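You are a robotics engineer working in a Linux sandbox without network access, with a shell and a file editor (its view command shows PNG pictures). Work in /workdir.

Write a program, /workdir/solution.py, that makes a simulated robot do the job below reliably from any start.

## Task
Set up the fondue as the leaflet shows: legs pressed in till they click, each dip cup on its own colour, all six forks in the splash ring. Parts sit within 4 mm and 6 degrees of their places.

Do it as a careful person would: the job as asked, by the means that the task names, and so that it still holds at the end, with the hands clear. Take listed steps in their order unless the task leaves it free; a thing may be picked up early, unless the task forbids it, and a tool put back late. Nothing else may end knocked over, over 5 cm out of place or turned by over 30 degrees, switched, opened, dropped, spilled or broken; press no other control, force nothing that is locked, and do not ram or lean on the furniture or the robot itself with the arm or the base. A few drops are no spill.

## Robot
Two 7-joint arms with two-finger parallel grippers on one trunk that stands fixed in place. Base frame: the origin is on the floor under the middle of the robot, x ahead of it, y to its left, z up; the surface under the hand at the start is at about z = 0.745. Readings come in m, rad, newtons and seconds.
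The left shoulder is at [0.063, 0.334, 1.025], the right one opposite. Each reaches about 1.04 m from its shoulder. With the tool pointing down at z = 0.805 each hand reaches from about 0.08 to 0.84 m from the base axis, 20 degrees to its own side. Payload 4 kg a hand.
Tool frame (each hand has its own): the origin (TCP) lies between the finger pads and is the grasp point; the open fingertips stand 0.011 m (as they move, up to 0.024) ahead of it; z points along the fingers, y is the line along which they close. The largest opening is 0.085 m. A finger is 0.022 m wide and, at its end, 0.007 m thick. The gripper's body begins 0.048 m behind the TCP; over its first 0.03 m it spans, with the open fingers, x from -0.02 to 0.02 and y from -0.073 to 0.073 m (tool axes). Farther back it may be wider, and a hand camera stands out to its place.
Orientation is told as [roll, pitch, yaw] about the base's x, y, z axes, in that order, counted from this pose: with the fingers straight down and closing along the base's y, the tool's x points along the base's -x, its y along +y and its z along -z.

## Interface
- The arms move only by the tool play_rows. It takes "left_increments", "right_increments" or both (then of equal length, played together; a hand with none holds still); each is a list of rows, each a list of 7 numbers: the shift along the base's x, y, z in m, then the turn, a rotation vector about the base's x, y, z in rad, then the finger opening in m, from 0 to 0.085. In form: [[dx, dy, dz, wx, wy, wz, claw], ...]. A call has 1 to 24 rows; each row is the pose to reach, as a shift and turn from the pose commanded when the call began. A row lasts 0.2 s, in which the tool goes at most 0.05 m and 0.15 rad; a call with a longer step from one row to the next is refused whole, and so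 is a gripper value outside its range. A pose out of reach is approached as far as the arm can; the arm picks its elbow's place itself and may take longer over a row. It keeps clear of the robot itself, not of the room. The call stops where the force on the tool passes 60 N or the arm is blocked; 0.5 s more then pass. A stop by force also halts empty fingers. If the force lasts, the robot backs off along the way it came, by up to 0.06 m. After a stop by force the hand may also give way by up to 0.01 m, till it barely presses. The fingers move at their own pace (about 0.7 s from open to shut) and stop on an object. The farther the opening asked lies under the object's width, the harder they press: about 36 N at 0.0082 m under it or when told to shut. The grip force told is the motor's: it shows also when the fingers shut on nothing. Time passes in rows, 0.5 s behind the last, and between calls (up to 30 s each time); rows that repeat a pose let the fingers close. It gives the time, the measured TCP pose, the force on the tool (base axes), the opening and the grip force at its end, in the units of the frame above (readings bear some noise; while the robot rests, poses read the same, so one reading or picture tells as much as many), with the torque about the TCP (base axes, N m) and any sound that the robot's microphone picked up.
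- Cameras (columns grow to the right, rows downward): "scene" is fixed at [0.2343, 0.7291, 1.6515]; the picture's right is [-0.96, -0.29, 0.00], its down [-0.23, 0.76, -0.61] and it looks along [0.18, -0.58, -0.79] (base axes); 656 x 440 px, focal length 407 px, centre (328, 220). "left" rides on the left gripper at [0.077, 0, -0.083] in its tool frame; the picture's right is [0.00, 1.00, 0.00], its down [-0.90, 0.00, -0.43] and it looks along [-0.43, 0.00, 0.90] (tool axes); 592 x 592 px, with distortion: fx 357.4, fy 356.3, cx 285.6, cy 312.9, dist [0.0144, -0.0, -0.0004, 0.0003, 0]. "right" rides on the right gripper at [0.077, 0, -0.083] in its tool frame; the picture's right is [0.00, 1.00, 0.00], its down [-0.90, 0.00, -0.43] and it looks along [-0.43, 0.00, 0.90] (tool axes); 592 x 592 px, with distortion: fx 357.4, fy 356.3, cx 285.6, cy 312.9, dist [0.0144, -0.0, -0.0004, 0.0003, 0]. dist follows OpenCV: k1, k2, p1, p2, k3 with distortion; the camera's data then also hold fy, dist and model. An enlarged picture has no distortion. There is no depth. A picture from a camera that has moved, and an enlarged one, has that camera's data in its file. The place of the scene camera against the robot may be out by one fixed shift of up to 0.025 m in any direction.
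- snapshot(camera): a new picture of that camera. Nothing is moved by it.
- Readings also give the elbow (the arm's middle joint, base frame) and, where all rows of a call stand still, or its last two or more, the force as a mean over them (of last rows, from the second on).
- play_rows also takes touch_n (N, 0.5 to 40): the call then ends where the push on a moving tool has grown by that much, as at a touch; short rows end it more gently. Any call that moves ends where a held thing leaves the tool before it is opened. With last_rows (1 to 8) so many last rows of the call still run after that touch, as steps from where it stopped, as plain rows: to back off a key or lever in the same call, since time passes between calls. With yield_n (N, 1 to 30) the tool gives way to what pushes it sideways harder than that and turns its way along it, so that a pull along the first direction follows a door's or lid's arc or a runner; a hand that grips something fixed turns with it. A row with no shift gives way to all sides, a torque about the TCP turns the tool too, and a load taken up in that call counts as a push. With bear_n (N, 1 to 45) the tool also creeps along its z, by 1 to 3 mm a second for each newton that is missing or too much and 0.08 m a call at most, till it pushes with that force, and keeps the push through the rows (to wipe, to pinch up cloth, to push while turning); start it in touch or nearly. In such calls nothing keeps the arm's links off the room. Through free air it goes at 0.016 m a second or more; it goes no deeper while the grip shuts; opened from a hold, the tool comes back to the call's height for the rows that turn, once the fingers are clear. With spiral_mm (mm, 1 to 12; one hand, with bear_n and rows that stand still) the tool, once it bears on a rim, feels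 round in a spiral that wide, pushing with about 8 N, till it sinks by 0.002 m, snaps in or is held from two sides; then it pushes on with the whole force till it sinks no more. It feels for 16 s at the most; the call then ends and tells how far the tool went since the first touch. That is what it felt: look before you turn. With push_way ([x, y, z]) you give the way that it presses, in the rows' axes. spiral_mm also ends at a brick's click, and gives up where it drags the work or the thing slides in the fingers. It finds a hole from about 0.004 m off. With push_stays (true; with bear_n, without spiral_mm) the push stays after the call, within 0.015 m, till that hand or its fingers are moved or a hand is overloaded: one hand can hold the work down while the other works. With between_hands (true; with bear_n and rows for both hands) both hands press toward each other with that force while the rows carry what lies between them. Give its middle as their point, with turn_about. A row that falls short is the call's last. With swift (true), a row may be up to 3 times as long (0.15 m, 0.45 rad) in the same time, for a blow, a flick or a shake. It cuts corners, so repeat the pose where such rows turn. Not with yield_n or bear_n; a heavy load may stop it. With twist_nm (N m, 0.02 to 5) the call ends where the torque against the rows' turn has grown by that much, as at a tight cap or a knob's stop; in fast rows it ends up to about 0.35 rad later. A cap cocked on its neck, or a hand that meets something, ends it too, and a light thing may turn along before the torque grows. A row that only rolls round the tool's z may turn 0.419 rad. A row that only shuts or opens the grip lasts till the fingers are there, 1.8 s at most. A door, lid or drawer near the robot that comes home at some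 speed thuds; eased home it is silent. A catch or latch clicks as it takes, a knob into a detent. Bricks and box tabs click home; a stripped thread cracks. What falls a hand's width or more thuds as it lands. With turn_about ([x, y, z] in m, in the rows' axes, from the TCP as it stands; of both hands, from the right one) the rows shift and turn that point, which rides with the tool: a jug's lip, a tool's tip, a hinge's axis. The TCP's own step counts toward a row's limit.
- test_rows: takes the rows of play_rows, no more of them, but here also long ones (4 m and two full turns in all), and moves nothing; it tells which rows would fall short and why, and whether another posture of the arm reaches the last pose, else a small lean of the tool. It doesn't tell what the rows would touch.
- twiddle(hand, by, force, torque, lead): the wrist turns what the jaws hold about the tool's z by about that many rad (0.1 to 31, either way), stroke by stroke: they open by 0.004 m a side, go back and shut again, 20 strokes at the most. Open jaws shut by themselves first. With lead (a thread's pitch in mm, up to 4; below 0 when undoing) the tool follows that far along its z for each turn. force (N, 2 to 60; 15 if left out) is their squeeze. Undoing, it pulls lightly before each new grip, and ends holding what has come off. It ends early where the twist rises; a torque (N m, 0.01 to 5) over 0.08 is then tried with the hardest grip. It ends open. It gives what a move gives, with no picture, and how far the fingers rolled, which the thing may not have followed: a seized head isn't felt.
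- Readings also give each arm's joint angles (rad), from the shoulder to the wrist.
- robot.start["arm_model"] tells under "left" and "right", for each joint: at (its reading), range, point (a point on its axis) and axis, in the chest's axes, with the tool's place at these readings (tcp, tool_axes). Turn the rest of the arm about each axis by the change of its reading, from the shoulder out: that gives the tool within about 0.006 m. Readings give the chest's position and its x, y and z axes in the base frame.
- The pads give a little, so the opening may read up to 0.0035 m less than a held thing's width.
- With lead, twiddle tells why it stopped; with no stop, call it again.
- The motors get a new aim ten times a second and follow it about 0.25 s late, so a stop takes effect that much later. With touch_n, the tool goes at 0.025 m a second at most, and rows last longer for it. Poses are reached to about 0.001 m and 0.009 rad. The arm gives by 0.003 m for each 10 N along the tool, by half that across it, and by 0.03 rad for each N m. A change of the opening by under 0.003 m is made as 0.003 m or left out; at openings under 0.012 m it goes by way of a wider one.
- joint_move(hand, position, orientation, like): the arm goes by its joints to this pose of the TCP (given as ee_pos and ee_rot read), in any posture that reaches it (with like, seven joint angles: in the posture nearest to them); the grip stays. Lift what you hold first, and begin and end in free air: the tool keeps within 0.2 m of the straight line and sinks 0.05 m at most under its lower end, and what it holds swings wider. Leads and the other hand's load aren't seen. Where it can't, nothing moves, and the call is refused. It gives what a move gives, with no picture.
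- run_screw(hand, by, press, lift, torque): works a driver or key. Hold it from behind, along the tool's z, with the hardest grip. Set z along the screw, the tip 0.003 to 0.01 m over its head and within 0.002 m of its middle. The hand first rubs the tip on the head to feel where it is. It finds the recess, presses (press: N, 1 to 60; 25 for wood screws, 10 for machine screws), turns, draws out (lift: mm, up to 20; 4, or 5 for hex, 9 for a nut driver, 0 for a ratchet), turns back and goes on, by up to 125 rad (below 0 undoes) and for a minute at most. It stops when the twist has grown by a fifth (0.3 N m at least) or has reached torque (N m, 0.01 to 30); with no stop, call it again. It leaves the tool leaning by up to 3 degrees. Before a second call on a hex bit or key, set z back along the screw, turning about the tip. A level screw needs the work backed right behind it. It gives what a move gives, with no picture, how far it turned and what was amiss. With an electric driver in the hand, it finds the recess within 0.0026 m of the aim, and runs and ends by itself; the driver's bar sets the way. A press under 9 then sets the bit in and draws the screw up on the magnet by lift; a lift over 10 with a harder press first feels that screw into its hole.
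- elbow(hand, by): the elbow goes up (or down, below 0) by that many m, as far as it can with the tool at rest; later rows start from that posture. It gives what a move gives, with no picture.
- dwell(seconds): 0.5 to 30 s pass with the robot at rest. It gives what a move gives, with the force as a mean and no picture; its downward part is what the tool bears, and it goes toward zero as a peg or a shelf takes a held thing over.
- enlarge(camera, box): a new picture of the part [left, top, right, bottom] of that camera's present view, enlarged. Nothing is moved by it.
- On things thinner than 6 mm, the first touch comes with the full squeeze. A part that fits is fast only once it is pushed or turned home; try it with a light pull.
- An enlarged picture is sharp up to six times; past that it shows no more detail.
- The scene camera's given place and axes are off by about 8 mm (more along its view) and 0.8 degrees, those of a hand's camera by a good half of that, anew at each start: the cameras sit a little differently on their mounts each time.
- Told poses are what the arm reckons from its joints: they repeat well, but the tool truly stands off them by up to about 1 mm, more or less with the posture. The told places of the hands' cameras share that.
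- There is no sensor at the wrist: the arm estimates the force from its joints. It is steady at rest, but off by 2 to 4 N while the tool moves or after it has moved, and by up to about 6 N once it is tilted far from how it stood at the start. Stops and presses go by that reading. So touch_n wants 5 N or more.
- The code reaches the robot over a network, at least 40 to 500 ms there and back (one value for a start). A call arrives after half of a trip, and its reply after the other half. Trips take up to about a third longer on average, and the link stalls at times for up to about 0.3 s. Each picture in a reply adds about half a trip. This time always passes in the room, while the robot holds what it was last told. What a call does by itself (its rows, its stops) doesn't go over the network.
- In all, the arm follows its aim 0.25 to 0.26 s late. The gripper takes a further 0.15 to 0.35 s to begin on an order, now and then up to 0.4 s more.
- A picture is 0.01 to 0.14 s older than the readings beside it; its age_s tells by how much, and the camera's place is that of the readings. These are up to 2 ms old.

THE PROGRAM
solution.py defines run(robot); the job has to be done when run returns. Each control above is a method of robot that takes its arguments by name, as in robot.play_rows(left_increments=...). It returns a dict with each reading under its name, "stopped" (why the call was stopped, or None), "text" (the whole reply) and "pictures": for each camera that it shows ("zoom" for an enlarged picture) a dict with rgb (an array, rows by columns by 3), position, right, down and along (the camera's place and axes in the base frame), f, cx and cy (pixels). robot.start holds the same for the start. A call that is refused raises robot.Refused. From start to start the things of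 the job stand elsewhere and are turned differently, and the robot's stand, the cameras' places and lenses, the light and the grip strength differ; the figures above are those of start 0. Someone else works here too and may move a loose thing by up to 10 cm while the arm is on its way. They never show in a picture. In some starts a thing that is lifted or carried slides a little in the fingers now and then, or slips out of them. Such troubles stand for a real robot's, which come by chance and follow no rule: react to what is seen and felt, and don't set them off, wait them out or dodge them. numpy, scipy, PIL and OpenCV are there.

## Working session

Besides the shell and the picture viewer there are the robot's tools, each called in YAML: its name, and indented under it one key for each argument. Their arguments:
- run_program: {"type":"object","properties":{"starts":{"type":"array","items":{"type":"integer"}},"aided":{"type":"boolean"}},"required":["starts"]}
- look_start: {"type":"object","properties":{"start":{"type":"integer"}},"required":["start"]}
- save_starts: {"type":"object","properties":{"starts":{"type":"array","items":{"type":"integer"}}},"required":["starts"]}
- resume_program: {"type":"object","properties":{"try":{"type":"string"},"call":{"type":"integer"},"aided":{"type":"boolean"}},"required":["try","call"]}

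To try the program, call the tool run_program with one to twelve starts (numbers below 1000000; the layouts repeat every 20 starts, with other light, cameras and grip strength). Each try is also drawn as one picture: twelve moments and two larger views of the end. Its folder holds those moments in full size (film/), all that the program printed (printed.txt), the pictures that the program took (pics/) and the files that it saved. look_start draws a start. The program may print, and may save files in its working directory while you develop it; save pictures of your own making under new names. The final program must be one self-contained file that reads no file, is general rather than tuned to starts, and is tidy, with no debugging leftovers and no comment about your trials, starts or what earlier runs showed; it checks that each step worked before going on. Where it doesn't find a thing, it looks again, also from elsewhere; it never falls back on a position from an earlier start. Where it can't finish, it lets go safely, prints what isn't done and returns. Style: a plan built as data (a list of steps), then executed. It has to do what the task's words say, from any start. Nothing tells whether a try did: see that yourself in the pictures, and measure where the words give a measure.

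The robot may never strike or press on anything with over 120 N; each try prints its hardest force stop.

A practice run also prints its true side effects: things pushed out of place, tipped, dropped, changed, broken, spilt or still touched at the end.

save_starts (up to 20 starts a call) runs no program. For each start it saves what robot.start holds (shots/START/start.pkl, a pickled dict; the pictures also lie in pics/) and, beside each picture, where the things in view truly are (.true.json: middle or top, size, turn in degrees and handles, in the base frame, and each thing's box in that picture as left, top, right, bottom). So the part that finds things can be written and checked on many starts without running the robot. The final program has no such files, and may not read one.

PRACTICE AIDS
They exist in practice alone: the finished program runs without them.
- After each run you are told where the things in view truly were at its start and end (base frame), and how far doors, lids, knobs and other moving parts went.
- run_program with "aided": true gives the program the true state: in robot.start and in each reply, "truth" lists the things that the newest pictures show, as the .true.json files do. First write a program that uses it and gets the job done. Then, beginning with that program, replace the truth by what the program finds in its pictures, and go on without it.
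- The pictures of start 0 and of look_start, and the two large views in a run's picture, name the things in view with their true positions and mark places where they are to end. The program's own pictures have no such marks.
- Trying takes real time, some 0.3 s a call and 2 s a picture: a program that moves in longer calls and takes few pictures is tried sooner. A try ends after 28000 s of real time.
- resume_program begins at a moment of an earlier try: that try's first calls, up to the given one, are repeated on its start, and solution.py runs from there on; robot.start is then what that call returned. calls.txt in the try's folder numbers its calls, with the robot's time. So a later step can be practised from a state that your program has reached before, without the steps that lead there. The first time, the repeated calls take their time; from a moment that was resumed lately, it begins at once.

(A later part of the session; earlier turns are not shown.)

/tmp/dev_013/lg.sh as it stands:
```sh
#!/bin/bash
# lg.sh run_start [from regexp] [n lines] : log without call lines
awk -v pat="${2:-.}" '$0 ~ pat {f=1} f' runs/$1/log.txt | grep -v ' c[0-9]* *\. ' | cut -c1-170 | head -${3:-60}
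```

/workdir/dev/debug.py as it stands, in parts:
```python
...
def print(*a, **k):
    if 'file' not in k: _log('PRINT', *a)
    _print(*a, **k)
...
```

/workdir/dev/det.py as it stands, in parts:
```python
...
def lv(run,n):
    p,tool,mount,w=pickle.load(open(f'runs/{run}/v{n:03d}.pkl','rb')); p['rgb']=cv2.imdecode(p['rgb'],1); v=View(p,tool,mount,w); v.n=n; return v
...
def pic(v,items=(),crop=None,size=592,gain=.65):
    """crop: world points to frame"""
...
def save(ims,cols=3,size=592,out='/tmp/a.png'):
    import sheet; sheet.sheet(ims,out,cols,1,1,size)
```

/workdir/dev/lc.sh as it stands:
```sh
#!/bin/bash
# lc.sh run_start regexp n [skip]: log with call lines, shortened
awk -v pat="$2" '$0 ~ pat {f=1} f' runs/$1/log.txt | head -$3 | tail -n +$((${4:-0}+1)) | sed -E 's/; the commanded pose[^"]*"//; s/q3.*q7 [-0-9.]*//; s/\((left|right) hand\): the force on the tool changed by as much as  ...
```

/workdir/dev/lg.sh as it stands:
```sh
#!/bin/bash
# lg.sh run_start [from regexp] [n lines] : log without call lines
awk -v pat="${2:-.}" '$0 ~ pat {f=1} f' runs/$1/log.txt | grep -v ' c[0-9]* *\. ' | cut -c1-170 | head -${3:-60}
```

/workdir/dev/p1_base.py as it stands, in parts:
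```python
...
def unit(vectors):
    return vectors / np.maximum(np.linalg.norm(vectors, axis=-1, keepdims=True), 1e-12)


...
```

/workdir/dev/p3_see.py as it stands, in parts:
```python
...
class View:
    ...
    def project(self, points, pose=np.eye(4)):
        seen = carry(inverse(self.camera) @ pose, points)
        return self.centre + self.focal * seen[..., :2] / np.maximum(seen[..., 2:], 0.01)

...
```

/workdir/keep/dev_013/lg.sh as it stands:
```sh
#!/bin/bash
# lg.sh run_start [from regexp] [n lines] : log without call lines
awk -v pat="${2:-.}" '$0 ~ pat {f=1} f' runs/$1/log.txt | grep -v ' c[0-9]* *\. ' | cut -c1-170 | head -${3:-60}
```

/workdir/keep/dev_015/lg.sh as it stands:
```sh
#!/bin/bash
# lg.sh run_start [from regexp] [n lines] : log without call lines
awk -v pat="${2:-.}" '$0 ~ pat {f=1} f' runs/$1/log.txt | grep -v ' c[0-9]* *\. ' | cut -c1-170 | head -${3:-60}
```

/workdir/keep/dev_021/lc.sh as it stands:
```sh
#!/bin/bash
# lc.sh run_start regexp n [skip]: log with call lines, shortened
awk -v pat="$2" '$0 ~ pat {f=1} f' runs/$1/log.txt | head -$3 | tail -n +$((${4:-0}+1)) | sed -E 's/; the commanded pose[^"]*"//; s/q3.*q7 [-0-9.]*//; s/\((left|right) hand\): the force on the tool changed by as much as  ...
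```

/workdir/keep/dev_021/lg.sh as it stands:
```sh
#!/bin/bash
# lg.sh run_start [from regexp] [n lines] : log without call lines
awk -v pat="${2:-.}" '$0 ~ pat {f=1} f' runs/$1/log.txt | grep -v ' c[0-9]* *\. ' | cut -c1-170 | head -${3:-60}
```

```bash
cd /workdir && cat dev/drops.py | head -30; python3 - <<'E'
import glob,re,collections
lifts=collections.Counter(); ev=[]
for f in sorted(glob.glob('runs/0[12]*/log.txt')):
    L=open(f).read().split('\n'); step=None; forced=False; tg=None
    for i,l in enumerate(L):
        m=re.search(r'STEP (\S+ ?[a-z]*)',l)
        if m: step=re.sub(r' ?\d*$','',m[1].strip()); step='cup' if 'dip' in l else step; lifts[step]+=1; forced=False; i0=i; ev_done=False
        if 'FORCED' in l: forced=True
        if step and not forced and not ev_done and ('left the tool' in l or 'PRINT' in l and 'slipped' in l):
            ev_done=True
            calls=[x for x in L[i0:i+1] if ' . ' in x]
            zs=[re.search(r'\[ *(\S+) +(\S+) +(\S+?) *\] F',x) for x in calls[-3:]]; ws=[re.search(r' w (\S+)',x)[1] for x in calls[-3:]]
            ev.append(step); print(f.split('/')[1],step,[ (x.split()[3][:4],z and z[3],w) for x,z,w in zip(calls[-3:],zs,ws)], 'row' in calls[-1] and re.search(r'row \d+',calls[-1])[0])
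print(lifts); print(collections.Counter(ev))
E
```

```text
# ================================================================ development: drop parts and look
def _scenario(robot):
    job = Job(robot); job.begin()
    rng = np.random.default_rng(int(abs(robot.start['left_ee_pos'][0]) * 1e6))
    names = ['burner cup', 'leg 1', 'white dip cup', 'fork 1', 'blue dip cup', 'leg 2', 'yellow dip cup', 'fork 2', 'green dip cup', 'flame regulator']
    for i, name in enumerate(names):
        step = next(s for s in PLAN if s.name == name)
        try:
            options = []
            for thing in job.room.loose:
                if thing.sort == step.sort:
                    options.append((*job.room.best_grasp(job.arms, thing, thing.pose, []), thing))
            cost, arm, grasp, thing = min(options, key=lambda o: o[0])
            job.take(arm, thing, grasp)
            arm.move(raised(arm.aim, rng.uniform(0, .05)))
            way = unit(job.room.board.pose[:3, 3] - arm.aim[:3, 3]) * (1, 1, 0) + rng.normal(0, .4, 3) * (1, 1, 0)
            tilt = turn(rng.normal(0, .15, 3))
            arm.move(frame(arm.aim[:3, 3] + way * rng.uniform(0, .04), tilt @ arm.aim[:3, :3]))
            arm.opening = min(WIDEST, arm.width + .015); job.load = None
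            arm.move(frame(arm.aim[:3, 3] + way * .07, arm.aim[:3, :3]), rng.uniform(.008, .02))
            arm.move(raised(arm.aim, .04))
            _log('DROPPED', name)
        except Failed as e:
            _log('FAILED', name, e); job.load = None
        if i in (3, 9):
            views = job.tour(job.arms[0], SURVEY) + job.tour(job.arms[1], SURVEY)
            _log('SURVEY', views[0].n, views[-1].n)
            _pk.dump((job.room.board.pose, job.room.leaflet, job.room.holders, [(_KN[t.kind], t.pose, t.colour) for t in job.room.loose], [v.n for v in views]), open(f'state{i}.pkl', 'wb'))
    job.withdraw()
013_start0 cup [('play', '850.4', '52.1'), ('play', '910.7', '45.6'), ('join', '910.6', '0.0')] False
013_start2 fork [('play', '925.4', '34.0'), ('play', '925.4', '13.7'), ('play', '998.4', '0.0')] row 4
013_start6 burner cup [('play', '842.8', '58.1'), ('play', '882.2', '58.1'), ('join', '882.8', '31.9')] False
013_start8 fork [('play', '923.9', '34.0'), ('play', '924.3', '13.6'), ('play', '1017.', '0.0')] row 5
015_start15 leg [('play', '815.', '14.1'), ('play', '915.5', '14.1'), ('join', '910.8', '0.0')] False
016_start23 flame regulator [('play', '780.7', '48.0'), ('play', '780.6', '27.2'), ('play', '841.1', '0.0')] row 3
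016_start23 fork [('play', '924.5', '34.0'), ('play', '924.1', '13.2'), ('play', '1035.6', '0.0')] row 6
016_start24 fork [('play', '923.5', '34.0'), ('play', '924.', '13.2'), ('play', '1040.6', '0.0')] row 7
019_start28 burner cup [('play', '783.4', '78.4'), ('play', '783.8', '56.8'), ('play', '843.9', '42.4')] row 3
019_start29 burner cup [('play', '783.4', '78.4'), ('play', '783.8', '57.2'), ('play', '844.', '5.6')] row 3
019_start34 leg [('play', '911.2', '14.0'), ('play', '927.4', '7.3'), ('join', '927.4', '0.0')] False
020_start40 cup [('play', '850.4', '52.0'), ('play', '910.4', '45.6'), ('join', '910.8', '9.6')] False
021_start14 flame regulator [('play', '780.4', '48.1'), ('play', '780.7', '27.2'), ('play', '840.5', '0.0')] row 4
021_start14 splash ring [('play', '776.7', '76.9'), ('play', '777.2', '56.9'), ('play', '836.9', '25.2')] row 3
021_start17 pot [('play', '927.6', '4.8'), ('play', '984.9', '4.8'), ('join', '995.6', '0.0')] False
021_start17 fork [('play', '926.', '34.0'), ('play', '926.4', '13.2'), ('play', '1042.1', '0.0')] row 7
021_start2 burner cup [('play', '783.', '78.5'), ('play', '783.', '58.0'), ('play', '842.3', '0.0')] row 3
021_start2 burner cup [('join', '882.2', '57.6'), ('play', '828.9', '57.6'), ('play', '811.9', '46.8')] row 2
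021_start8 flame regulator [('play', '780.9', '48.1'), ('play', '781.3', '27.6'), ('play', '841.5', '0.0')] row 4
022_start13 splash ring [('play', '776.8', '56.8'), ('play', '837.2', '56.8'), ('play', '969.7', '34.4')] row 4
022_start13 splash ring [('play', '776.8', '55.7'), ('play', '836.9', '55.7'), ('play', '977.9', '32.5')] row 4
022_start16 leg [('play', '855.1', '13.5'), ('play', '845.7', '13.2'), ('play', '846.4', '6.9')] row 3
022_start4 fork [('join', '1140.4', '13.3'), ('play', '1123.9', '13.3'), ('play', '1081.2', '0.0')] row 1
Counter({'fork': 396, 'cup': 235, 'leg': 200, 'burner cup': 72, 'flame regulator': 63, 'splash ring': 61, 'pot ring': 58, 'pot': 57})
Counter({'fork': 6, 'burner cup': 5, 'leg': 3, 'flame regulator': 3, 'splash ring': 3, 'cup': 2, 'pot': 1})
```

```bash
cd /workdir && dev/lg.sh 022_start7 'STEP fork 1' 400 | grep -v 'lies 8 views\|review' | cut -c1-175 | head -56
```

```text
 477.8 c242 STEP fork 1 0.3s [ 495.  -341.5  757. ] yaw 0.0 tilt 0.0 right cost 1.2 lean 10->10 w 14 seat [485.  -12.3 843.5] yaw 56.4 tilt 0.0
 486.7 c246    locate FORK sure 0.87 d [ 0.3  0.3 -0. ] dyaw 0.0 [ 495.3 -341.2  757. ] yaw 0.0 tilt 0.0 [68]
 495.0 c249 FORCED SLIP play_rows 0 3
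 497.6 c251 PRINT fork 1: the part has slipped out of the fingers
 527.2 c270 STOCK 1.5s 69 76 new: FOR(495,-342 s0.81) | old: FOR(545,-338 s0.81) FOR(550,-383 s0.80) FOR(553,-428 s0.86) FOR(502,-432 s0.87) FOR(499,-387 s0.79)
 527.2 c270 STEP fork 1 0.3s [ 502.4 -431.7  757.4] yaw -0.0 tilt 0.1 right cost 2.1 lean 20->20 w 14 seat [485.1 -12.5 843.5] yaw 56.4 tilt 0.0
 539.1 c274    locate FORK sure 0.78 d [0.5 0.1 0. ] dyaw 0.0 [ 502.9 -431.6  757.4] yaw -0.0 tilt 0.1 [77]
 552.6 c282    load 0.61 0.56 slid [ 0.6  0.6 -0.3] turned deg [ 0.2  0.4 -0. ] foot [ 1.5  0.1 -0. ] [78, 79]
 552.6 c282    host 1.00 1.00 0.75 [482.1 -58.9 904.5] yaw -33.4 tilt 0.1 [78]
 559.6 c284    let go at [485.7 -13.  844. ] yaw 56.4 tilt 0.2 level 99.0
 562.5 c287    inspect FORK  True sure 0.81 off [ 0.5 -1.   0.3]  tilt 0.1 [80]
 562.5 c287 STEP fork 2 0.2s [ 552.6 -427.6  757.3] yaw 0.0 tilt 0.2 right cost 0.3 lean 0->0 w 14 seat [443.7 -33.5 843.5] yaw 86.6 tilt 0.0
 565.9 c289    locate FORK sure 0.78 d [ 0.2 -0.2 -0. ] dyaw -0.0 [ 552.8 -427.8  757.3] yaw 0.0 tilt 0.2 [81]
 575.2 c293 FORCED SLIP joint_move 0 3
 582.1 c296 PRINT fork 2: the part has slipped out of the fingers
 613.8 c314 STOCK 1.2s 82 89 new: | old: FOR(544,-337 s0.74) FOR(548,-382 s0.81) FOR(498,-387 s0.88) FOR(495,-342 s0.87)
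 645.6 c323    lies 4 views 90 1.5s [ 525.5 -369.7  844.6] -> [ 525.4 -370.   843.9] yaw -88 tilt 90.3 sure 0.68 [90, 91, 92, 93]
 645.6 c323 STEP fork 2 1.6s [ 529.1 -494.   844.6] yaw -88.3 tilt 90.3 right cost 4.4 lean 0->0 w 4 OPEN [ 697.7 -553.9  751.3] yaw 90.0 tilt 90.0
 668.6 c335    load 0.34 0.41 slid [-12.1  -0.3   0.1] turned deg [ 0.  -1.9 -0.3] foot [-12.4  -0.5   1.8] [94, 95]
 676.0 c337    let go at [ 698.9 -553.9  751. ] yaw 56.5 tilt 89.8 level 6.0
 714.2 c350    lies 4 views 96 1.4s [ 699.  -429.9  751.5] -> [ 699.2 -442.1  751.9] yaw 90 tilt 90.0 sure 0.69 [96, 97, 98, 99]
 714.2 c350 STEP fork 2 0.2s [ 698.7 -566.1  751.9] yaw 89.8 tilt 90.0 right cost 2.7 lean 45->45 w 14 seat [444.2 -33.5 843.5] yaw 71.5 tilt 0.0
 737.7 c361    load 0.91 0.92 slid [0.8 0.2 0.7] turned deg [-0.3  0.1  0.3] foot [0.9 1.4 0.6] [100, 101]
 737.7 c361    host 0.85 [482.3 -57.6 904.5] yaw -33.2 tilt 0.1 [100]
 744.7 c363    let go at [444.5 -31.6 844.1] yaw 72.0 tilt 0.3 level 99.1
 747.6 c366    inspect FORK  True sure 0.83 off [ 0.3 -0.6  0.2]  tilt 0.7 [102]
 747.6 c366 STEP fork 3 0.2s [ 494.7 -341.7  757.5] yaw -0.0 tilt 0.1 right cost 1.2 lean 10->10 w 14 seat [523.4 -36.9 843.5] yaw -3.2 tilt 0.0
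 756.1 c371    locate FORK sure 0.89 d [ 0.2 -0.7  0. ] dyaw -0.0 [ 494.9 -342.4  757.5] yaw -0.0 tilt 0.1 [103]
 764.4 c374 FORCED SLIP play_rows 2 5
 768.2 c376 PRINT fork 3: the part has slipped out of the fingers
 807.0 c394 STOCK 1.2s 104 111 new: | old: FOR(544,-338 s0.84) FOR(549,-383 s0.82) FOR(499,-386 s0.81)
 838.4 c403    lies 4 views 112 1.5s [ 467.7 -319.4  890.2] -> [ 467.4 -319.6  890.7] yaw 141 tilt 30.3 sure 0.79 [112, 113, 114, 115]
 838.4 c403 STEP fork 3 0.3s [ 516.3 -358.5  783.6] yaw 141.5 tilt 30.3 right cost 0.9 lean 30->0 w 14 seat [523.6 -37.  843.5] yaw -33.2 tilt 0.0
 861.3 c410    REFUSED joint_move it found no way there; nothing moved
 873.4 c415    load 0.15 0.35 slid [ 5.7  0.8 -4.2] turned deg [0.2 7.9 0. ] foot [26.3  0.4 -5.6] [116, 117]
 873.4 c415    host 0.92 0.92 0.14 [482.  -58.1 904.5] yaw -33.2 tilt 0.1 [116]
 880.6 c420    load 0.16 0.20 slid [ 0. -0.  0.] turned deg [-0.  0.  0.] foot [0. 0. 0.] [118, 119]
 880.6 c420    host 0.90 0.90 0.13 [481.9 -58.2 904.5] yaw -33.2 tilt 0.1 [118]
 887.7 c425    load 0.20 0.21 slid [ 0. -0.  0.] turned deg [-0.  0.  0.] foot [0. 0. 0.] [120, 121]
 887.7 c425    host 0.89 0.90 0.18 [481.7 -58.  904.5] yaw -33.2 tilt 0.1 [120]
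 894.8 c430    load 0.15 0.21 slid [ 0. -0.  0.] turned deg [-0.  0.  0.] foot [0. 0. 0.] [122, 123]
 894.8 c430    host 0.95 0.95 0.17 [482.1 -57.7 904.5] yaw -33.2 tilt 0.1 [122]
 902.0 c433 PRINT fork 3: the part does not go into its seat
 903.1 c435    REFUSED joint_move it found no way there; nothing moved
 914.8 c440    load 0.06 0.12 slid [ 0. -0.  0.] turned deg [-0.  0.  0.] foot [0. 0. 0.] [124, 125]
 921.4 c442    let go at [ 516.5 -358.9  777.8] yaw 141.6 tilt 30.4 level 32.8
 954.4 c462 STOCK 1.2s 126 133 new: | old: FOR(517,-359 s1.00 FALLEN)
 978.0 c471    lies 4 views 134 1.5s [ 467.4 -319.9  884.8] -> [ 483.4 -270.3  950.9] yaw 58 tilt 153.7 sure 0.13 [134, 135, 136, 137]
1017.5 c479    lies 4 views 138 1.5s [ 487.3 -370.7  751.1] -> [ 488.1 -370.1  751.7] yaw 158 tilt 89.9 sure 0.75 [138, 139, 140, 141]
1054.8 c488    lies 4 views 142 1.7s [810.4 494.5 802.1] -> [835.7 522.1 778.8] yaw -173 tilt 65.5 sure 0.13 [142, 143, 144, 145]
1087.3 c496    lies 4 views 146 1.7s [535.9 497.7 797.1] -> [566.7 535.5 777. ] yaw -157 tilt 58.7 sure 0.16 [146, 147, 148, 149]
1119.7 c504    lies 4 views 150 1.6s [566.  512.6 777.7] -> [578.9 540.4 769.7] yaw -162 tilt 65.0 sure 0.18 [150, 151, 152, 153]
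1119.7 c504 PRINT fork 3: no grasp reaches the part
1161.0 c521 STOCK 1.3s 154 161 new: | old: FOR(603,-417 s0.75 FALLEN)
1183.3 c529    lies 4 views 162 1.6s [ 488.1 -370.1  751.7] -> [ 487.8 -370.3  751.5] yaw -22 tilt 90.2 sure 0.80 [162, 163, 164, 165]
1229.8 c538    lies 4 views 166 1.7s [529.2 515.7 782.2] -> [586.9 542.6 764.4] yaw -176 tilt 96.8 sure 0.26 [166, 167, 168, 169]
```

View /workdir/runs/022_start7/film.png

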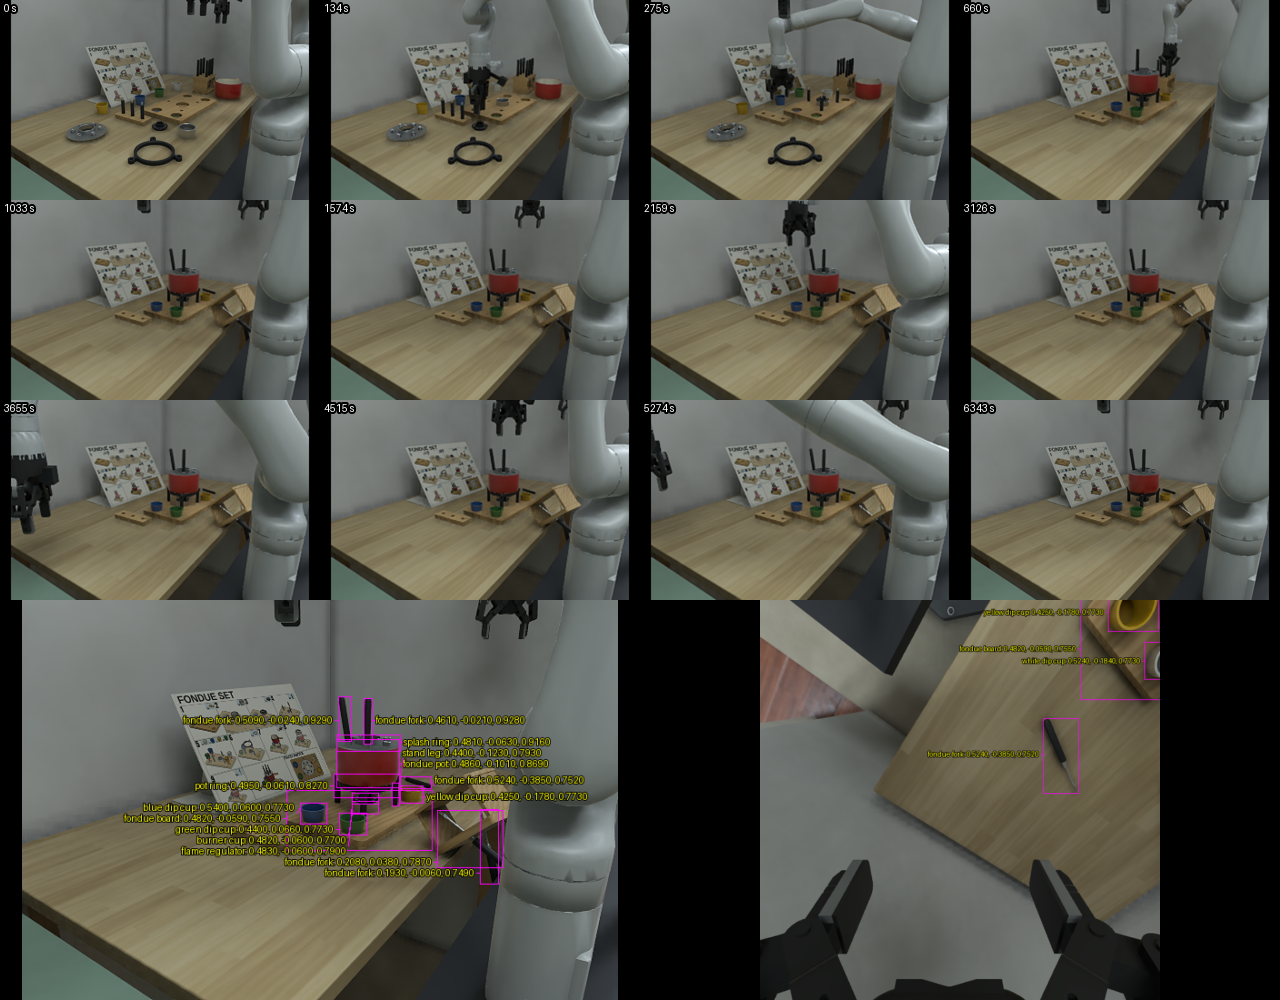

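```bash
cd /workdir && dev/lc.sh 022_start7 'STEP fork 3 0.3s .\ 516' 22 0 200; python3 -c "
import cv2,numpy as np
a=[cv2.imread('runs/022_start7/'+n) for n in ('o113_lies.jpg','o116_host.jpg')]
cv2.imwrite('/tmp/a.png',np.hstack(a))"
```

```text
 838.4 c403 STEP fork 3 0.3s [ 516.3 -358.5 783.6] yaw 141.5 tilt 30.3 right cost 0.9 lean 30->0 w 14 seat [523.6 -37. 843.5] yaw -33.2 tilt 0.0
 838.4 c404 . r [ 461.4 -358.4 1020.2] F [-0.9, -0.1, -0.7] w 27.6 
 842.7 c405 . joint r [ 453.2 -308.1 989.1] F [-0.6, -1.5, 0.3] w 27.6 
 853.1 c406 . r {'touch_n': 7} [ 453.3 -307.7 922.2] F [0.2, 0.5, 0.7] w 27.6 
 856.6 c407 . r [ 453.1 -308.1 921.8] F [0.0, 0.3, 1.0] w 13.2 
 858.0 c408 . r [ 453.2 -308.8 1002.8] F [0.0, -1.6, -1.8] w 13.2 
 859.6 c409 . r [ 452.9 -308.2 1124.6] F [0.0, -1.6, -2.6] w 13.2 
 861.3 c410 REFUSED joint_move it found no way there; nothing moved
 861.3 c411 . joint r [ 511.3 -177.4 1147.8] F [-1.0, -1.3, -2.3] w 13.2 
 866.9 c412 . joint r [ 523.1 -37. 1145.7] F [-1.6, -2.6, 0.4] w 15.2 
 872.2 c413 . r [ 523.8 -36.5 1106.9] F [-1.3, 0.1, -0.7] w 13.2 ['heard: thud, thud']
 873.4 c415 load 0.15 0.35 slid [ 5.7 0.8 -4.2] turned deg [0.2 7.9 0. ] foot [26.3 0.4 -5.6] [116, 117]
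 873.4 c415 host 0.92 0.92 0.14 [482. -58.1 904.5] yaw -33.2 tilt 0.1 [116]
 873.4 c416 . r [ 520.6 -34.4 1086.7] F [-1.1, -0.9, -0.8] w 13.2 
 875.8 c417 . r {'touch_n': 7} [ 519.9 -33.9 1038. ] F [-0.7, 1.1, 0.4] w 13.2 ["stopped in row 13 ]
 879.1 c418 . r [ 519.7 -34.5 1102.3] F [-2.7, -1.2, -0.9] w 13.2 
 880.6 c420 load 0.16 0.20 slid [ 0. -0. 0.] turned deg [-0. 0. 0.] foot [0. 0. 0.] [118, 119]
 880.6 c420 host 0.90 0.90 0.13 [481.9 -58.2 904.5] yaw -33.2 tilt 0.1 [118]
 880.6 c421 . r [ 519. -33.9 1085.7] F [-0.9, 0.7, -0.9] w 13.2 
 882.9 c422 . r {'touch_n': 7} [ 519.5 -33.6 1038.4] F [-2.1, -0.3, -1.1] w 13.2 ["stopped in row 13 ]
 886.2 c423 . r [ 519.1 -33.9 1102.2] F [0.4, -1.0, -1.6] w 13.2 
 887.7 c425 load 0.20 0.21 slid [ 0. -0. 0.] turned deg [-0. 0. 0.] foot [0. 0. 0.] [120, 121]awk: warning: escape sequence `\ ' treated as plain ` '
```

View /tmp/a.png

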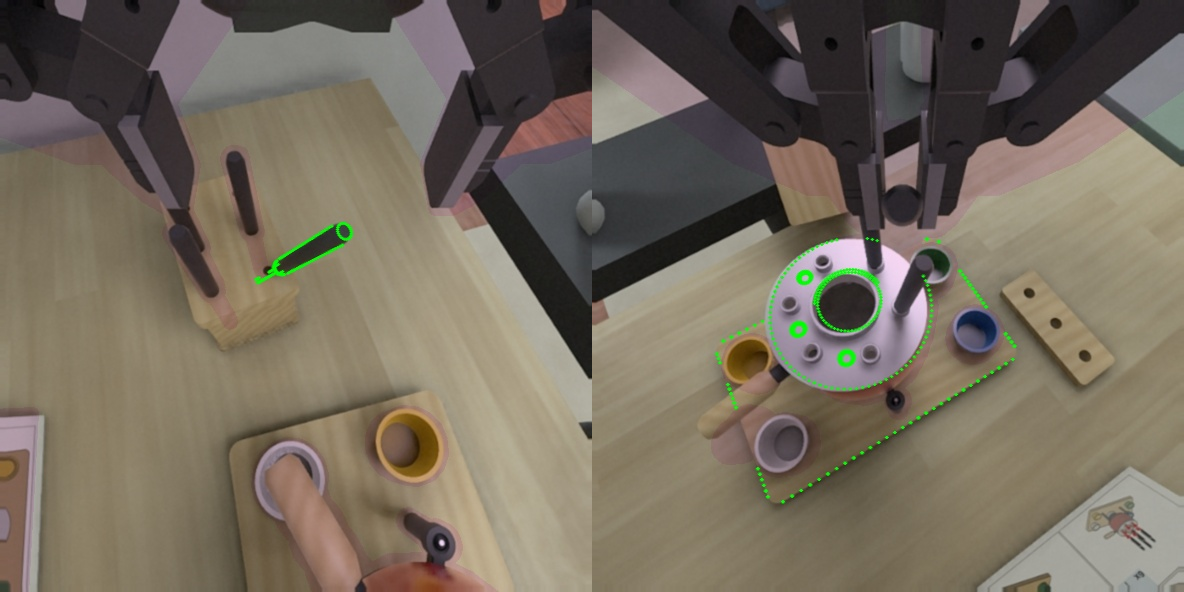

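```bash
cd /workdir && python3 - <<'E'
import glob,re,collections
c=collections.Counter()
for f in sorted(glob.glob('runs/0[12]*/log.txt')):
    L=[l for l in open(f).read().split('\n') if ' . ' not in l]
    for i,l in enumerate(L):
        if re.search(r'PRINT fork \d: the part has slipped',l):
            nxt=[x for x in L[i+1:] if 'STEP' in x or 'PRINT' in x][0]
            lies=[x for x in L[i+1:L.index(nxt,i)] if re.search(r'lies [1-4] views',x)]
            m=lies and re.search(r'-> \[ *(\S+) +(\S+) +(\S+?) *\] yaw (\S+) tilt (\S+) sure (\S+)',lies[-1])
            if not m or float(m[6])<.42: k='standing' if 'STEP' in nxt else 'lost'
            else:
                z,t=float(m[3]),float(m[5]); k='table' if z<756 else 'leaning' if min(t,180-t)<70 else 'raised'
                if k!='table' or 'PRINT' in nxt: print(f.split('/')[1],k,m[1],m[2],z,'yaw',m[4],'tilt',t,'|',re.sub(r'\[.*?\]','',nxt[12:])[:90])
            c[k]+=1
print(c)
E
```

```text
015_start15 raised 532.3 -146.8 757.4 yaw 76 tilt 98.6 | STEP fork 5 0.1s  yaw 75.6 tilt 98.6 right cost 4.2 lean 39->60 w 14 seat  yaw 119.7 tilt 
015_start19 leaning 551.5 -222.6 890.8 yaw -142 tilt 30.0 | STEP fork 6 0.2s  yaw -141.9 tilt 30.0 right cost 0.5 lean 30->0 w 14 seat  yaw 0.1 tilt 0
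021_start12 table 696.6 14.2 751.9 yaw -48 tilt 90.1 | PRINT fork 6: no grasp reaches the part
022_start12 raised 548.1 -30.5 768.9 yaw -69 tilt 93.7 | STEP fork 4 5.2s  yaw 0.0 tilt 0.2 right cost 2.5 lean 20->20 w 14 seat  yaw 30.1 tilt 0.0
022_start13 leaning 517.2 -351.5 892.0 yaw -133 tilt 30.4 | STEP fork 4 0.3s  yaw -132.9 tilt 30.4 right cost 6.5 lean 45->15 w 14 seat  yaw -55.5 til
022_start4 leaning 594.3 -157.6 891.3 yaw 45 tilt 30.2 | STEP fork 1 0.4s  yaw 44.6 tilt 30.2 right cost 0.7 lean 15->45 w 14 seat  yaw 78.7 tilt 0
022_start4 leaning 621.2 470.6 774.7 yaw -126 tilt 121.3 | STEP fork 3 4.1s  yaw -97.1 tilt 90.2 left cost 3.1 lean 45->45 w 14 seat  yaw -100.8 tilt
022_start7 raised 525.4 -370. 843.9 yaw -88 tilt 90.3 | STEP fork 2 1.6s  yaw -88.3 tilt 90.3 right cost 4.4 lean 0->0 w 4 OPEN  yaw 90.0 tilt 90.
022_start7 leaning 467.4 -319.6 890.7 yaw 141 tilt 30.3 | STEP fork 3 0.3s  yaw 141.5 tilt 30.3 right cost 0.9 lean 30->0 w 14 seat  yaw -33.2 tilt 
022_start9 leaning 495.2 -236.1 789.6 yaw 20 tilt 154.3 | STEP fork 6 2.9s  yaw 20.2 tilt 154.3 right cost 10.0 lean 22->45 w 14 OPEN  yaw 45.0 tilt
Counter({'standing': 43, 'table': 17, 'leaning': 6, 'raised': 3})
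```

```bash
cd /workdir && dev/lg.sh 022_start3 'STEP fork 5' 200 | grep -v 'lies 8 views\|review\|STOCK' | cut -c1-175 | head -16;  dev/lc.sh 022_start3 'PRINT fork 5: the part has' 200 0 160 | grep -B4 'PRINT fork 5: the fingers' | head -10
```

```text
 847.2 c442 STEP fork 5 0.1s [ 589.4 -231.1  757. ] yaw -0.0 tilt 0.0 right cost 0.4 lean 0->0 w 14 seat [485.4  56.7 843.5] yaw 18.3 tilt 0.0
 850.3 c444    locate FORK sure 0.83 d [ 0.1  0.3 -0. ] dyaw -0.0 [ 589.6 -230.8  757. ] yaw -0.0 tilt 0.0 [130]
 859.4 c448 FORCED SLIP joint_move 0 3
 863.9 c451 PRINT fork 5: the part has slipped out of the fingers
 908.3 c475    lies 3 views 139 1.3s [265.3 528.  881. ] -> [253.1 464.7 872.1] yaw 77 tilt 83.3 sure 0.10 [139, 140, 141]
 944.6 c483    lies 4 views 142 1.6s [646.9  10.3 751.6] -> [646.6  10.9 751.9] yaw -55 tilt 90.6 sure 0.65 [142, 143, 144, 145]
 944.6 c483 STEP fork 5 0.1s [717.  -91.1 753.2] yaw -55.4 tilt 90.6 right cost 4.8 lean 46->45 w 14 seat [447.4  31.1 843.5] yaw 123.3 tilt 0.0
 981.5 c488 PRINT fork 5: the fingers met something on the way down
1043.4 c516    lies 4 views 154 1.4s [646.6  10.9 751.9] -> [646.8  10.8 751.5] yaw -55 tilt 90.3 sure 0.73 [154, 155, 156, 157]
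1043.4 c516 STEP fork 5 0.1s [718.  -90.7 752.2] yaw -54.9 tilt 90.3 right cost 6.7 lean 45->45 w 14 seat [447.3  31.2 843.5] yaw 123.3 tilt 0.0
1080.1 c521 PRINT fork 5: the fingers met something on the way down
1142.8 c550    lies 4 views 166 1.5s [646.8  10.8 751.5] -> [646.7  10.9 751.6] yaw -55 tilt 90.5 sure 0.73 [166, 167, 168, 169]
1142.8 c550 STEP fork 5 0.1s [717.9 -90.6 752.6] yaw -55.0 tilt 90.5 right cost 8.8 lean 45->45 w 14 seat [447.4  31.2 843.5] yaw 123.3 tilt 0.0
1179.7 c555 PRINT fork 5: the fingers met something on the way down
1242.1 c583    lies 4 views 178 1.6s [646.7  10.9 751.6] -> [646.9  10.9 752.1] yaw -55 tilt 90.6 sure 0.71 [178, 179, 180, 181]
1242.1 c583 STEP fork 5 0.1s [718.1 -90.6 753.4] yaw -55.0 tilt 90.6 right cost 10.7 lean 46->45 w 14 seat [447.2  31.2 843.5] yaw 123.3 tilt 0.0
 960.3 c485 . r [ 330.9 -363.7 1139.4] F [-1.3, -1.1, -0.1] w 28.1 
 962.1 c486 . joint r [624.3 44.4 920.6] F [0.0, -0.3, 1.6] w 28.1 
 976.2 c487 . r [623.9 44.7 838.9] F [-1.1, -1.2, 1.2] w 28.1 
 977.5 c488 . r {'touch_n': 7} [631.2 53.1 795.1] F [0.3, -1.5, 0.0] w 28.1 ['the right forearm leant on something, up to 44 N', 'stopped in row 14 (right hand)
 981.5 c488 PRINT fork 5: the fingers met something on the way down
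--
1059.0 c518 . r [ 330.8 -363.9 1139.4] F [-0.1, -1.6, 1.2] w 27.6 
1061.2 c519 . joint r [624.4 43.8 920.7] F [-1.7, -0.2, 1.0] w 27.6 
1075.3 c520 . r [624.2 43.8 837.9] F [-2.2, -0.2, 2.2] w 27.6 
1076.6 c521 . r {'touch_n': 7} [629.3 52.1 792. ] F [-2.4, -1.7, 1.5] w 27.6 ['the right forearm leant on something, up to 41 N']
```

```bash
cd /workdir && grep -h -o "the [a-z]* [a-z ]* leant on[^']*" runs/0[12]*/log.txt | sort | uniq -c | sort -rn | head -5; grep -l 'leant on' runs/*/log.txt; dev/lg.sh 022_start13 'STEP fork 4 0.3s . 5' 200 | grep -v 'lies 8 views\|review\|STOCK' | cut -c1-170 | head -30; echo; dev/lg.sh 022_start4 'STEP fork 1 0.4s' 200 | grep -v 'lies 8 views\|review\|STOCK' | cut -c1-170 | head -8
```

```text
      7 the right forearm leant on something, up to 42 N
      5 the right forearm leant on something, up to 41 N
      3 the right forearm leant on something, up to 5 N
      2 the right forearm leant on something, up to 45 N
      1 the right forearm leant on something, up to 44 N
runs/022_start3/log.txt
 886.1 c471 STEP fork 4 0.3s [ 559.9 -305.6  785. ] yaw -132.9 tilt 30.4 right cost 6.5 lean 45->15 w 14 seat [369.4 -80.5 843.5] yaw -55.5 tilt 0.0
 906.4 c481    load 0.41 0.37 slid [-0.4  0.5  0.1] turned deg [-0.3  2.2  0.1] foot [ 5.   1.4 -1.4] [144, 145]
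 906.4 c481    host 0.72 [407.2 -54.6 905.2] yaw -145.2 tilt 0.2 [144]
 912.7 c483    let go at [369.3 -80.9 843.7] yaw -55.2 tilt 0.1 level 98.7
 915.3 c486    inspect FORK  True sure 0.39 off [ 2.4 -4.8  0.3]  tilt 0.1 [146]
 945.9 c495    INSPECT4 FORK  False sure 0.34 off [ 0.1 -0.1  0. ]  tilt 0.0 [147, 148, 149, 150]
 945.9 c495 PRINT fork 4: the part does not sit right
1007.0 c520    lies 4 views 159 1.5s [631.9 539.5 757.2] -> [691.2 544.9 763.5] yaw -1 tilt 96.9 sure 0.26 [159, 160, 161, 162]
1038.0 c528    lies 4 views 163 1.6s [632.9 538.8 757.9] -> [691.3 544.9 762.6] yaw -1 tilt 93.5 sure 0.28 [163, 164, 165, 166]
1069.0 c536    lies 4 views 167 1.6s [803.7 494.8 801.4] -> [801.  517.8 790.1] yaw -10 tilt 58.1 sure 0.18 [167, 168, 169, 170]
1093.7 c539    lies 1 views 171 0.4s [ 192.1 -248.6  805. ] -> [ 225.1 -264.8  842.5] yaw -20 tilt 155.6 sure 0.33 [171]
1093.7 c539 STEP fork 4 0.0s [ 549.  -322.8  757. ] yaw -0.0 tilt 0.0 right cost 0.2 lean 0->0 w 14 seat [369.5 -80.9 843.5] yaw 79.8 tilt 0.0
1098.9 c542    locate FORK sure 0.91 d [-0.2  0.1  0. ] dyaw 0.0 [ 548.8 -322.7  757. ] yaw -0.0 tilt 0.0 [172]
1111.2 c550    load 0.89 0.88 slid [-0.1  0.4 -0.5] turned deg [-0.  -0.1  0. ] foot [-0.5  0.5 -0.5] [173, 174]
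1111.2 c550    host 0.99 0.99 0.70 [406.7 -53.2 905.2] yaw -146.1 tilt 0.2 [173]
1115.3 c555    load 0.70 0.86 slid [-0.3 -0.   1. ] turned deg [-0.1 -3.2  0. ] foot [-8.9  0.2  0.8] [175, 176]
1115.3 c555    host 1.00 1.00 0.65 [406.8 -53.1 905.2] yaw -146.4 tilt 0.2 [175]
1119.3 c560    load 0.84 0.84 slid [ 1.1  0.  -0.8] turned deg [ 0.1 -2.2  0. ] foot [-5.  -0.1 -1.2] [177, 178]
1119.3 c560    host 1.00 1.00 0.69 [406.8 -53.1 905.2] yaw -146.3 tilt 0.2 [177]
1123.4 c565    load 0.53 0.79 slid [ 0.4 -0.   0.3] turned deg [-0.  -3.4  0. ] foot [-8.8  0.1 -0.9] [179, 180]
1123.4 c565    host 0.97 0.97 0.71 [406.9 -53.4 905.2] yaw -146.4 tilt 0.2 [179]
1127.7 c568 PRINT fork 4: the part does not go into its seat
1132.9 c573    load 0.55 0.72 slid [ 0.5 -0.   0.1] turned deg [-0. -3.  0.] foot [-7.7  0.  -1.4] [181, 182]
1139.2 c575    let go at [ 548.7 -322.4  756.7] yaw 0.3 tilt 0.2 level 11.7
1193.5 c603    INSPECT4 FORK  True sure 0.76 off [0.1 0.9 0. ]  tilt 0.0 [191, 192, 193, 194]
1233.5 c611    lies 4 views 195 1.7s [638.8 541.7 759.3] -> [676.3 544.1 766.6] yaw -180 tilt 97.0 sure 0.24 [195, 196, 197, 198]
1264.7 c619    lies 4 views 199 1.6s [653.2 531.  774.9] -> [712.3 543.2 766.6] yaw -178 tilt 93.7 sure 0.27 [199, 200, 201, 202]
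1296.2 c627    lies 4 views 203 1.6s [774.8 534.7 758.2] -> [795.6 541.6 766.9] yaw 179 tilt 97.1 sure 0.26 [203, 204, 205, 206]
1304.0 c629    lies 1 views 207 0.4s [202.7 320.2 782.1] -> [212.2 315.1 793.8] yaw -53 tilt 35.4 sure 0.19 [207]
1304.0 c629 STEP fork 5 0.0s [ 549.5 -323.   757.2] yaw 0.3 tilt 0.2 right cost 0.4 lean 0->0 w 14 seat [447.6 -73.6 843.5] yaw -41.4 tilt 0.0

 557.5 c283 STEP fork 1 0.4s [ 550.  -201.4  784.1] yaw 44.6 tilt 30.2 right cost 0.7 lean 15->45 w 14 seat [457.8 145.4 843.5] yaw 78.7 tilt 0.0
 578.1 c292 PRINT fork 1: the part has slipped out of the fingers
 649.2 c318    lies 4 views 93 1.4s [608.8 524.7 771.5] -> [610.4 519.7 751.7] yaw 70 tilt 89.6 sure 0.66 [93, 94, 95, 96]
 681.2 c326    lies 4 views 97 1.5s [608.8 526.  773.8] -> [577.1 476.  773. ] yaw 66 tilt 60.3 sure 0.35 [97, 98, 99, 100]
 713.1 c334    lies 4 views 101 1.5s [572.2 491.7 776.8] -> [568.9 486.7 758.2] yaw -91 tilt 99.9 sure 0.45 [101, 102, 103, 104]
 745.2 c342    lies 4 views 105 1.2s [858.  682.  753.2] -> [821.1 662.9 784.4] yaw -159 tilt 120.0 sure 0.27 [105, 106, 108]
 745.2 c342 STEP fork 1 0.1s [568.3 403.1 750.8] yaw 70.2 tilt 89.6 left cost 3.6 lean 30->60 w 14 seat [463.9  53.4 843.5] yaw 33.7 tilt 0.0
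 769.2 c353    load 0.73 0.72 slid [ 0.8 -0.5 -0.8] turned deg [ 0.2 -0.3 -0.1] foot [ 0.3 -0.5 -1.5] [109, 110]
```

```bash
cd /workdir && for s in 12 16; do dev/lg.sh 022_start$s 'STEP fork 4' 400 | grep -v 'lies 8 views\|review\|STOCK' | grep -B2 -m2 'no grasp' | cut -c1-170; done
```

```text
1360.9 c637    let go at [600.6  38.  845.7] yaw 15.2 tilt 0.4 level 100.7
1363.5 c640    inspect FORK  True sure 0.72 off [-0.7 -0.7 -0.1]  tilt 0.6 [189]
1363.5 c640 PRINT fork 6: no grasp reaches the part
1424.8 c670    lies 4 views 198 1.2s [545.7 -29.6 774.5] -> [547.2 -30.3 770.2] yaw -69 tilt 91.7 sure 0.65 [198, 199, 200]
1424.8 c670 PRINT fork 6: no grasp reaches the part
1506.3 c705    let go at [370.1 107.6 843.2] yaw 44.8 tilt 0.3 level 98.2
1508.9 c708    inspect FORK  True sure 0.84 off [-0.1 -0.1 -0.6]  tilt 0.6 [212]
1508.9 c708 PRINT fork 6: no grasp reaches the part
1564.5 c739    lies 4 views 221 1.6s [524.9  67.1 751.6] -> [524.9  67.3 751.5] yaw 88 tilt 90.0 sure 0.59 [221, 222, 223, 224]
1564.5 c739 PRINT fork 6: no grasp reaches the part
```

```bash
cd /workdir && python3 -c "
import cv2,numpy as np
a=[cv2.imread('runs/'+n) for n in ('022_start13/o147_insp.jpg','022_start13/o149_insp.jpg','022_start12/o198_lies.jpg','022_start16/o221_lies.jpg')]
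cv2.imwrite('/tmp/a.png',np.vstack([np.hstack(a[:2]),np.hstack(a[2:])]))"
```

```text
(no output)
```

View /tmp/a.png

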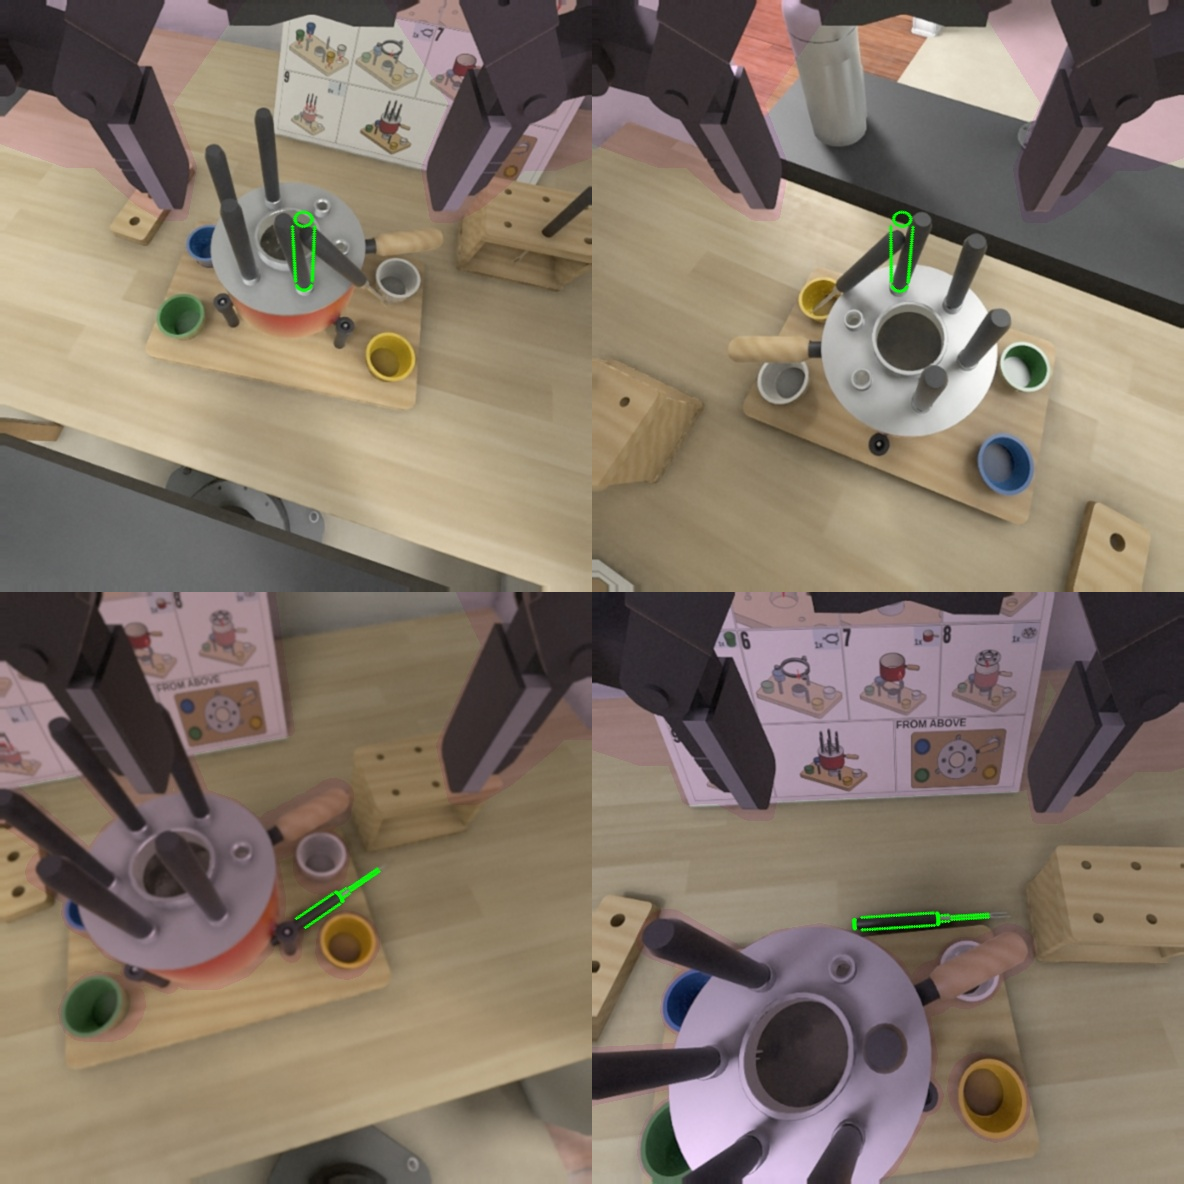

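```bash
cd /workdir && cat > /tmp/t4.py <<'E'
exec(open('dev/det.py').read())
run='022_start13'; V=[lv(run,147),lv(run,149)]
def tri(px):
    A=np.zeros((3,3));b=np.zeros(3)
    for v,p in zip(V,px):
        d=unit(v.camera[:3,:3]@np.array([*((591-np.array(p))-v.centre)/v.focal,1])); P=np.eye(3)-np.outer(d,d); A+=P; b+=P@v.camera[:3,3]
    x=np.linalg.solve(A,b); return x*1e3,[591-v.project(x) for v in V]
print(tri([(305,228),(308,240)]));print(tri([(362,282),(248,290)]));print(tri([(283,218),(329,220)]))
save([pic(lv(run,n)) for n in (144,146,148,150)],2,560)
E
python3 /tmp/t4.py
```

```text
(array([373.12, -78.86, 996.65]), [array([304.11, 228.06]), array([307.1 , 239.91])])
(array([ 389.61, -125.74,  909.94]), [array([361.59, 282.05]), array([247.58, 289.93])])
(array([ 365.31,  -68.41, 1013.99]), [array([283.27, 217.99]), array([329.27, 220.02])])
```

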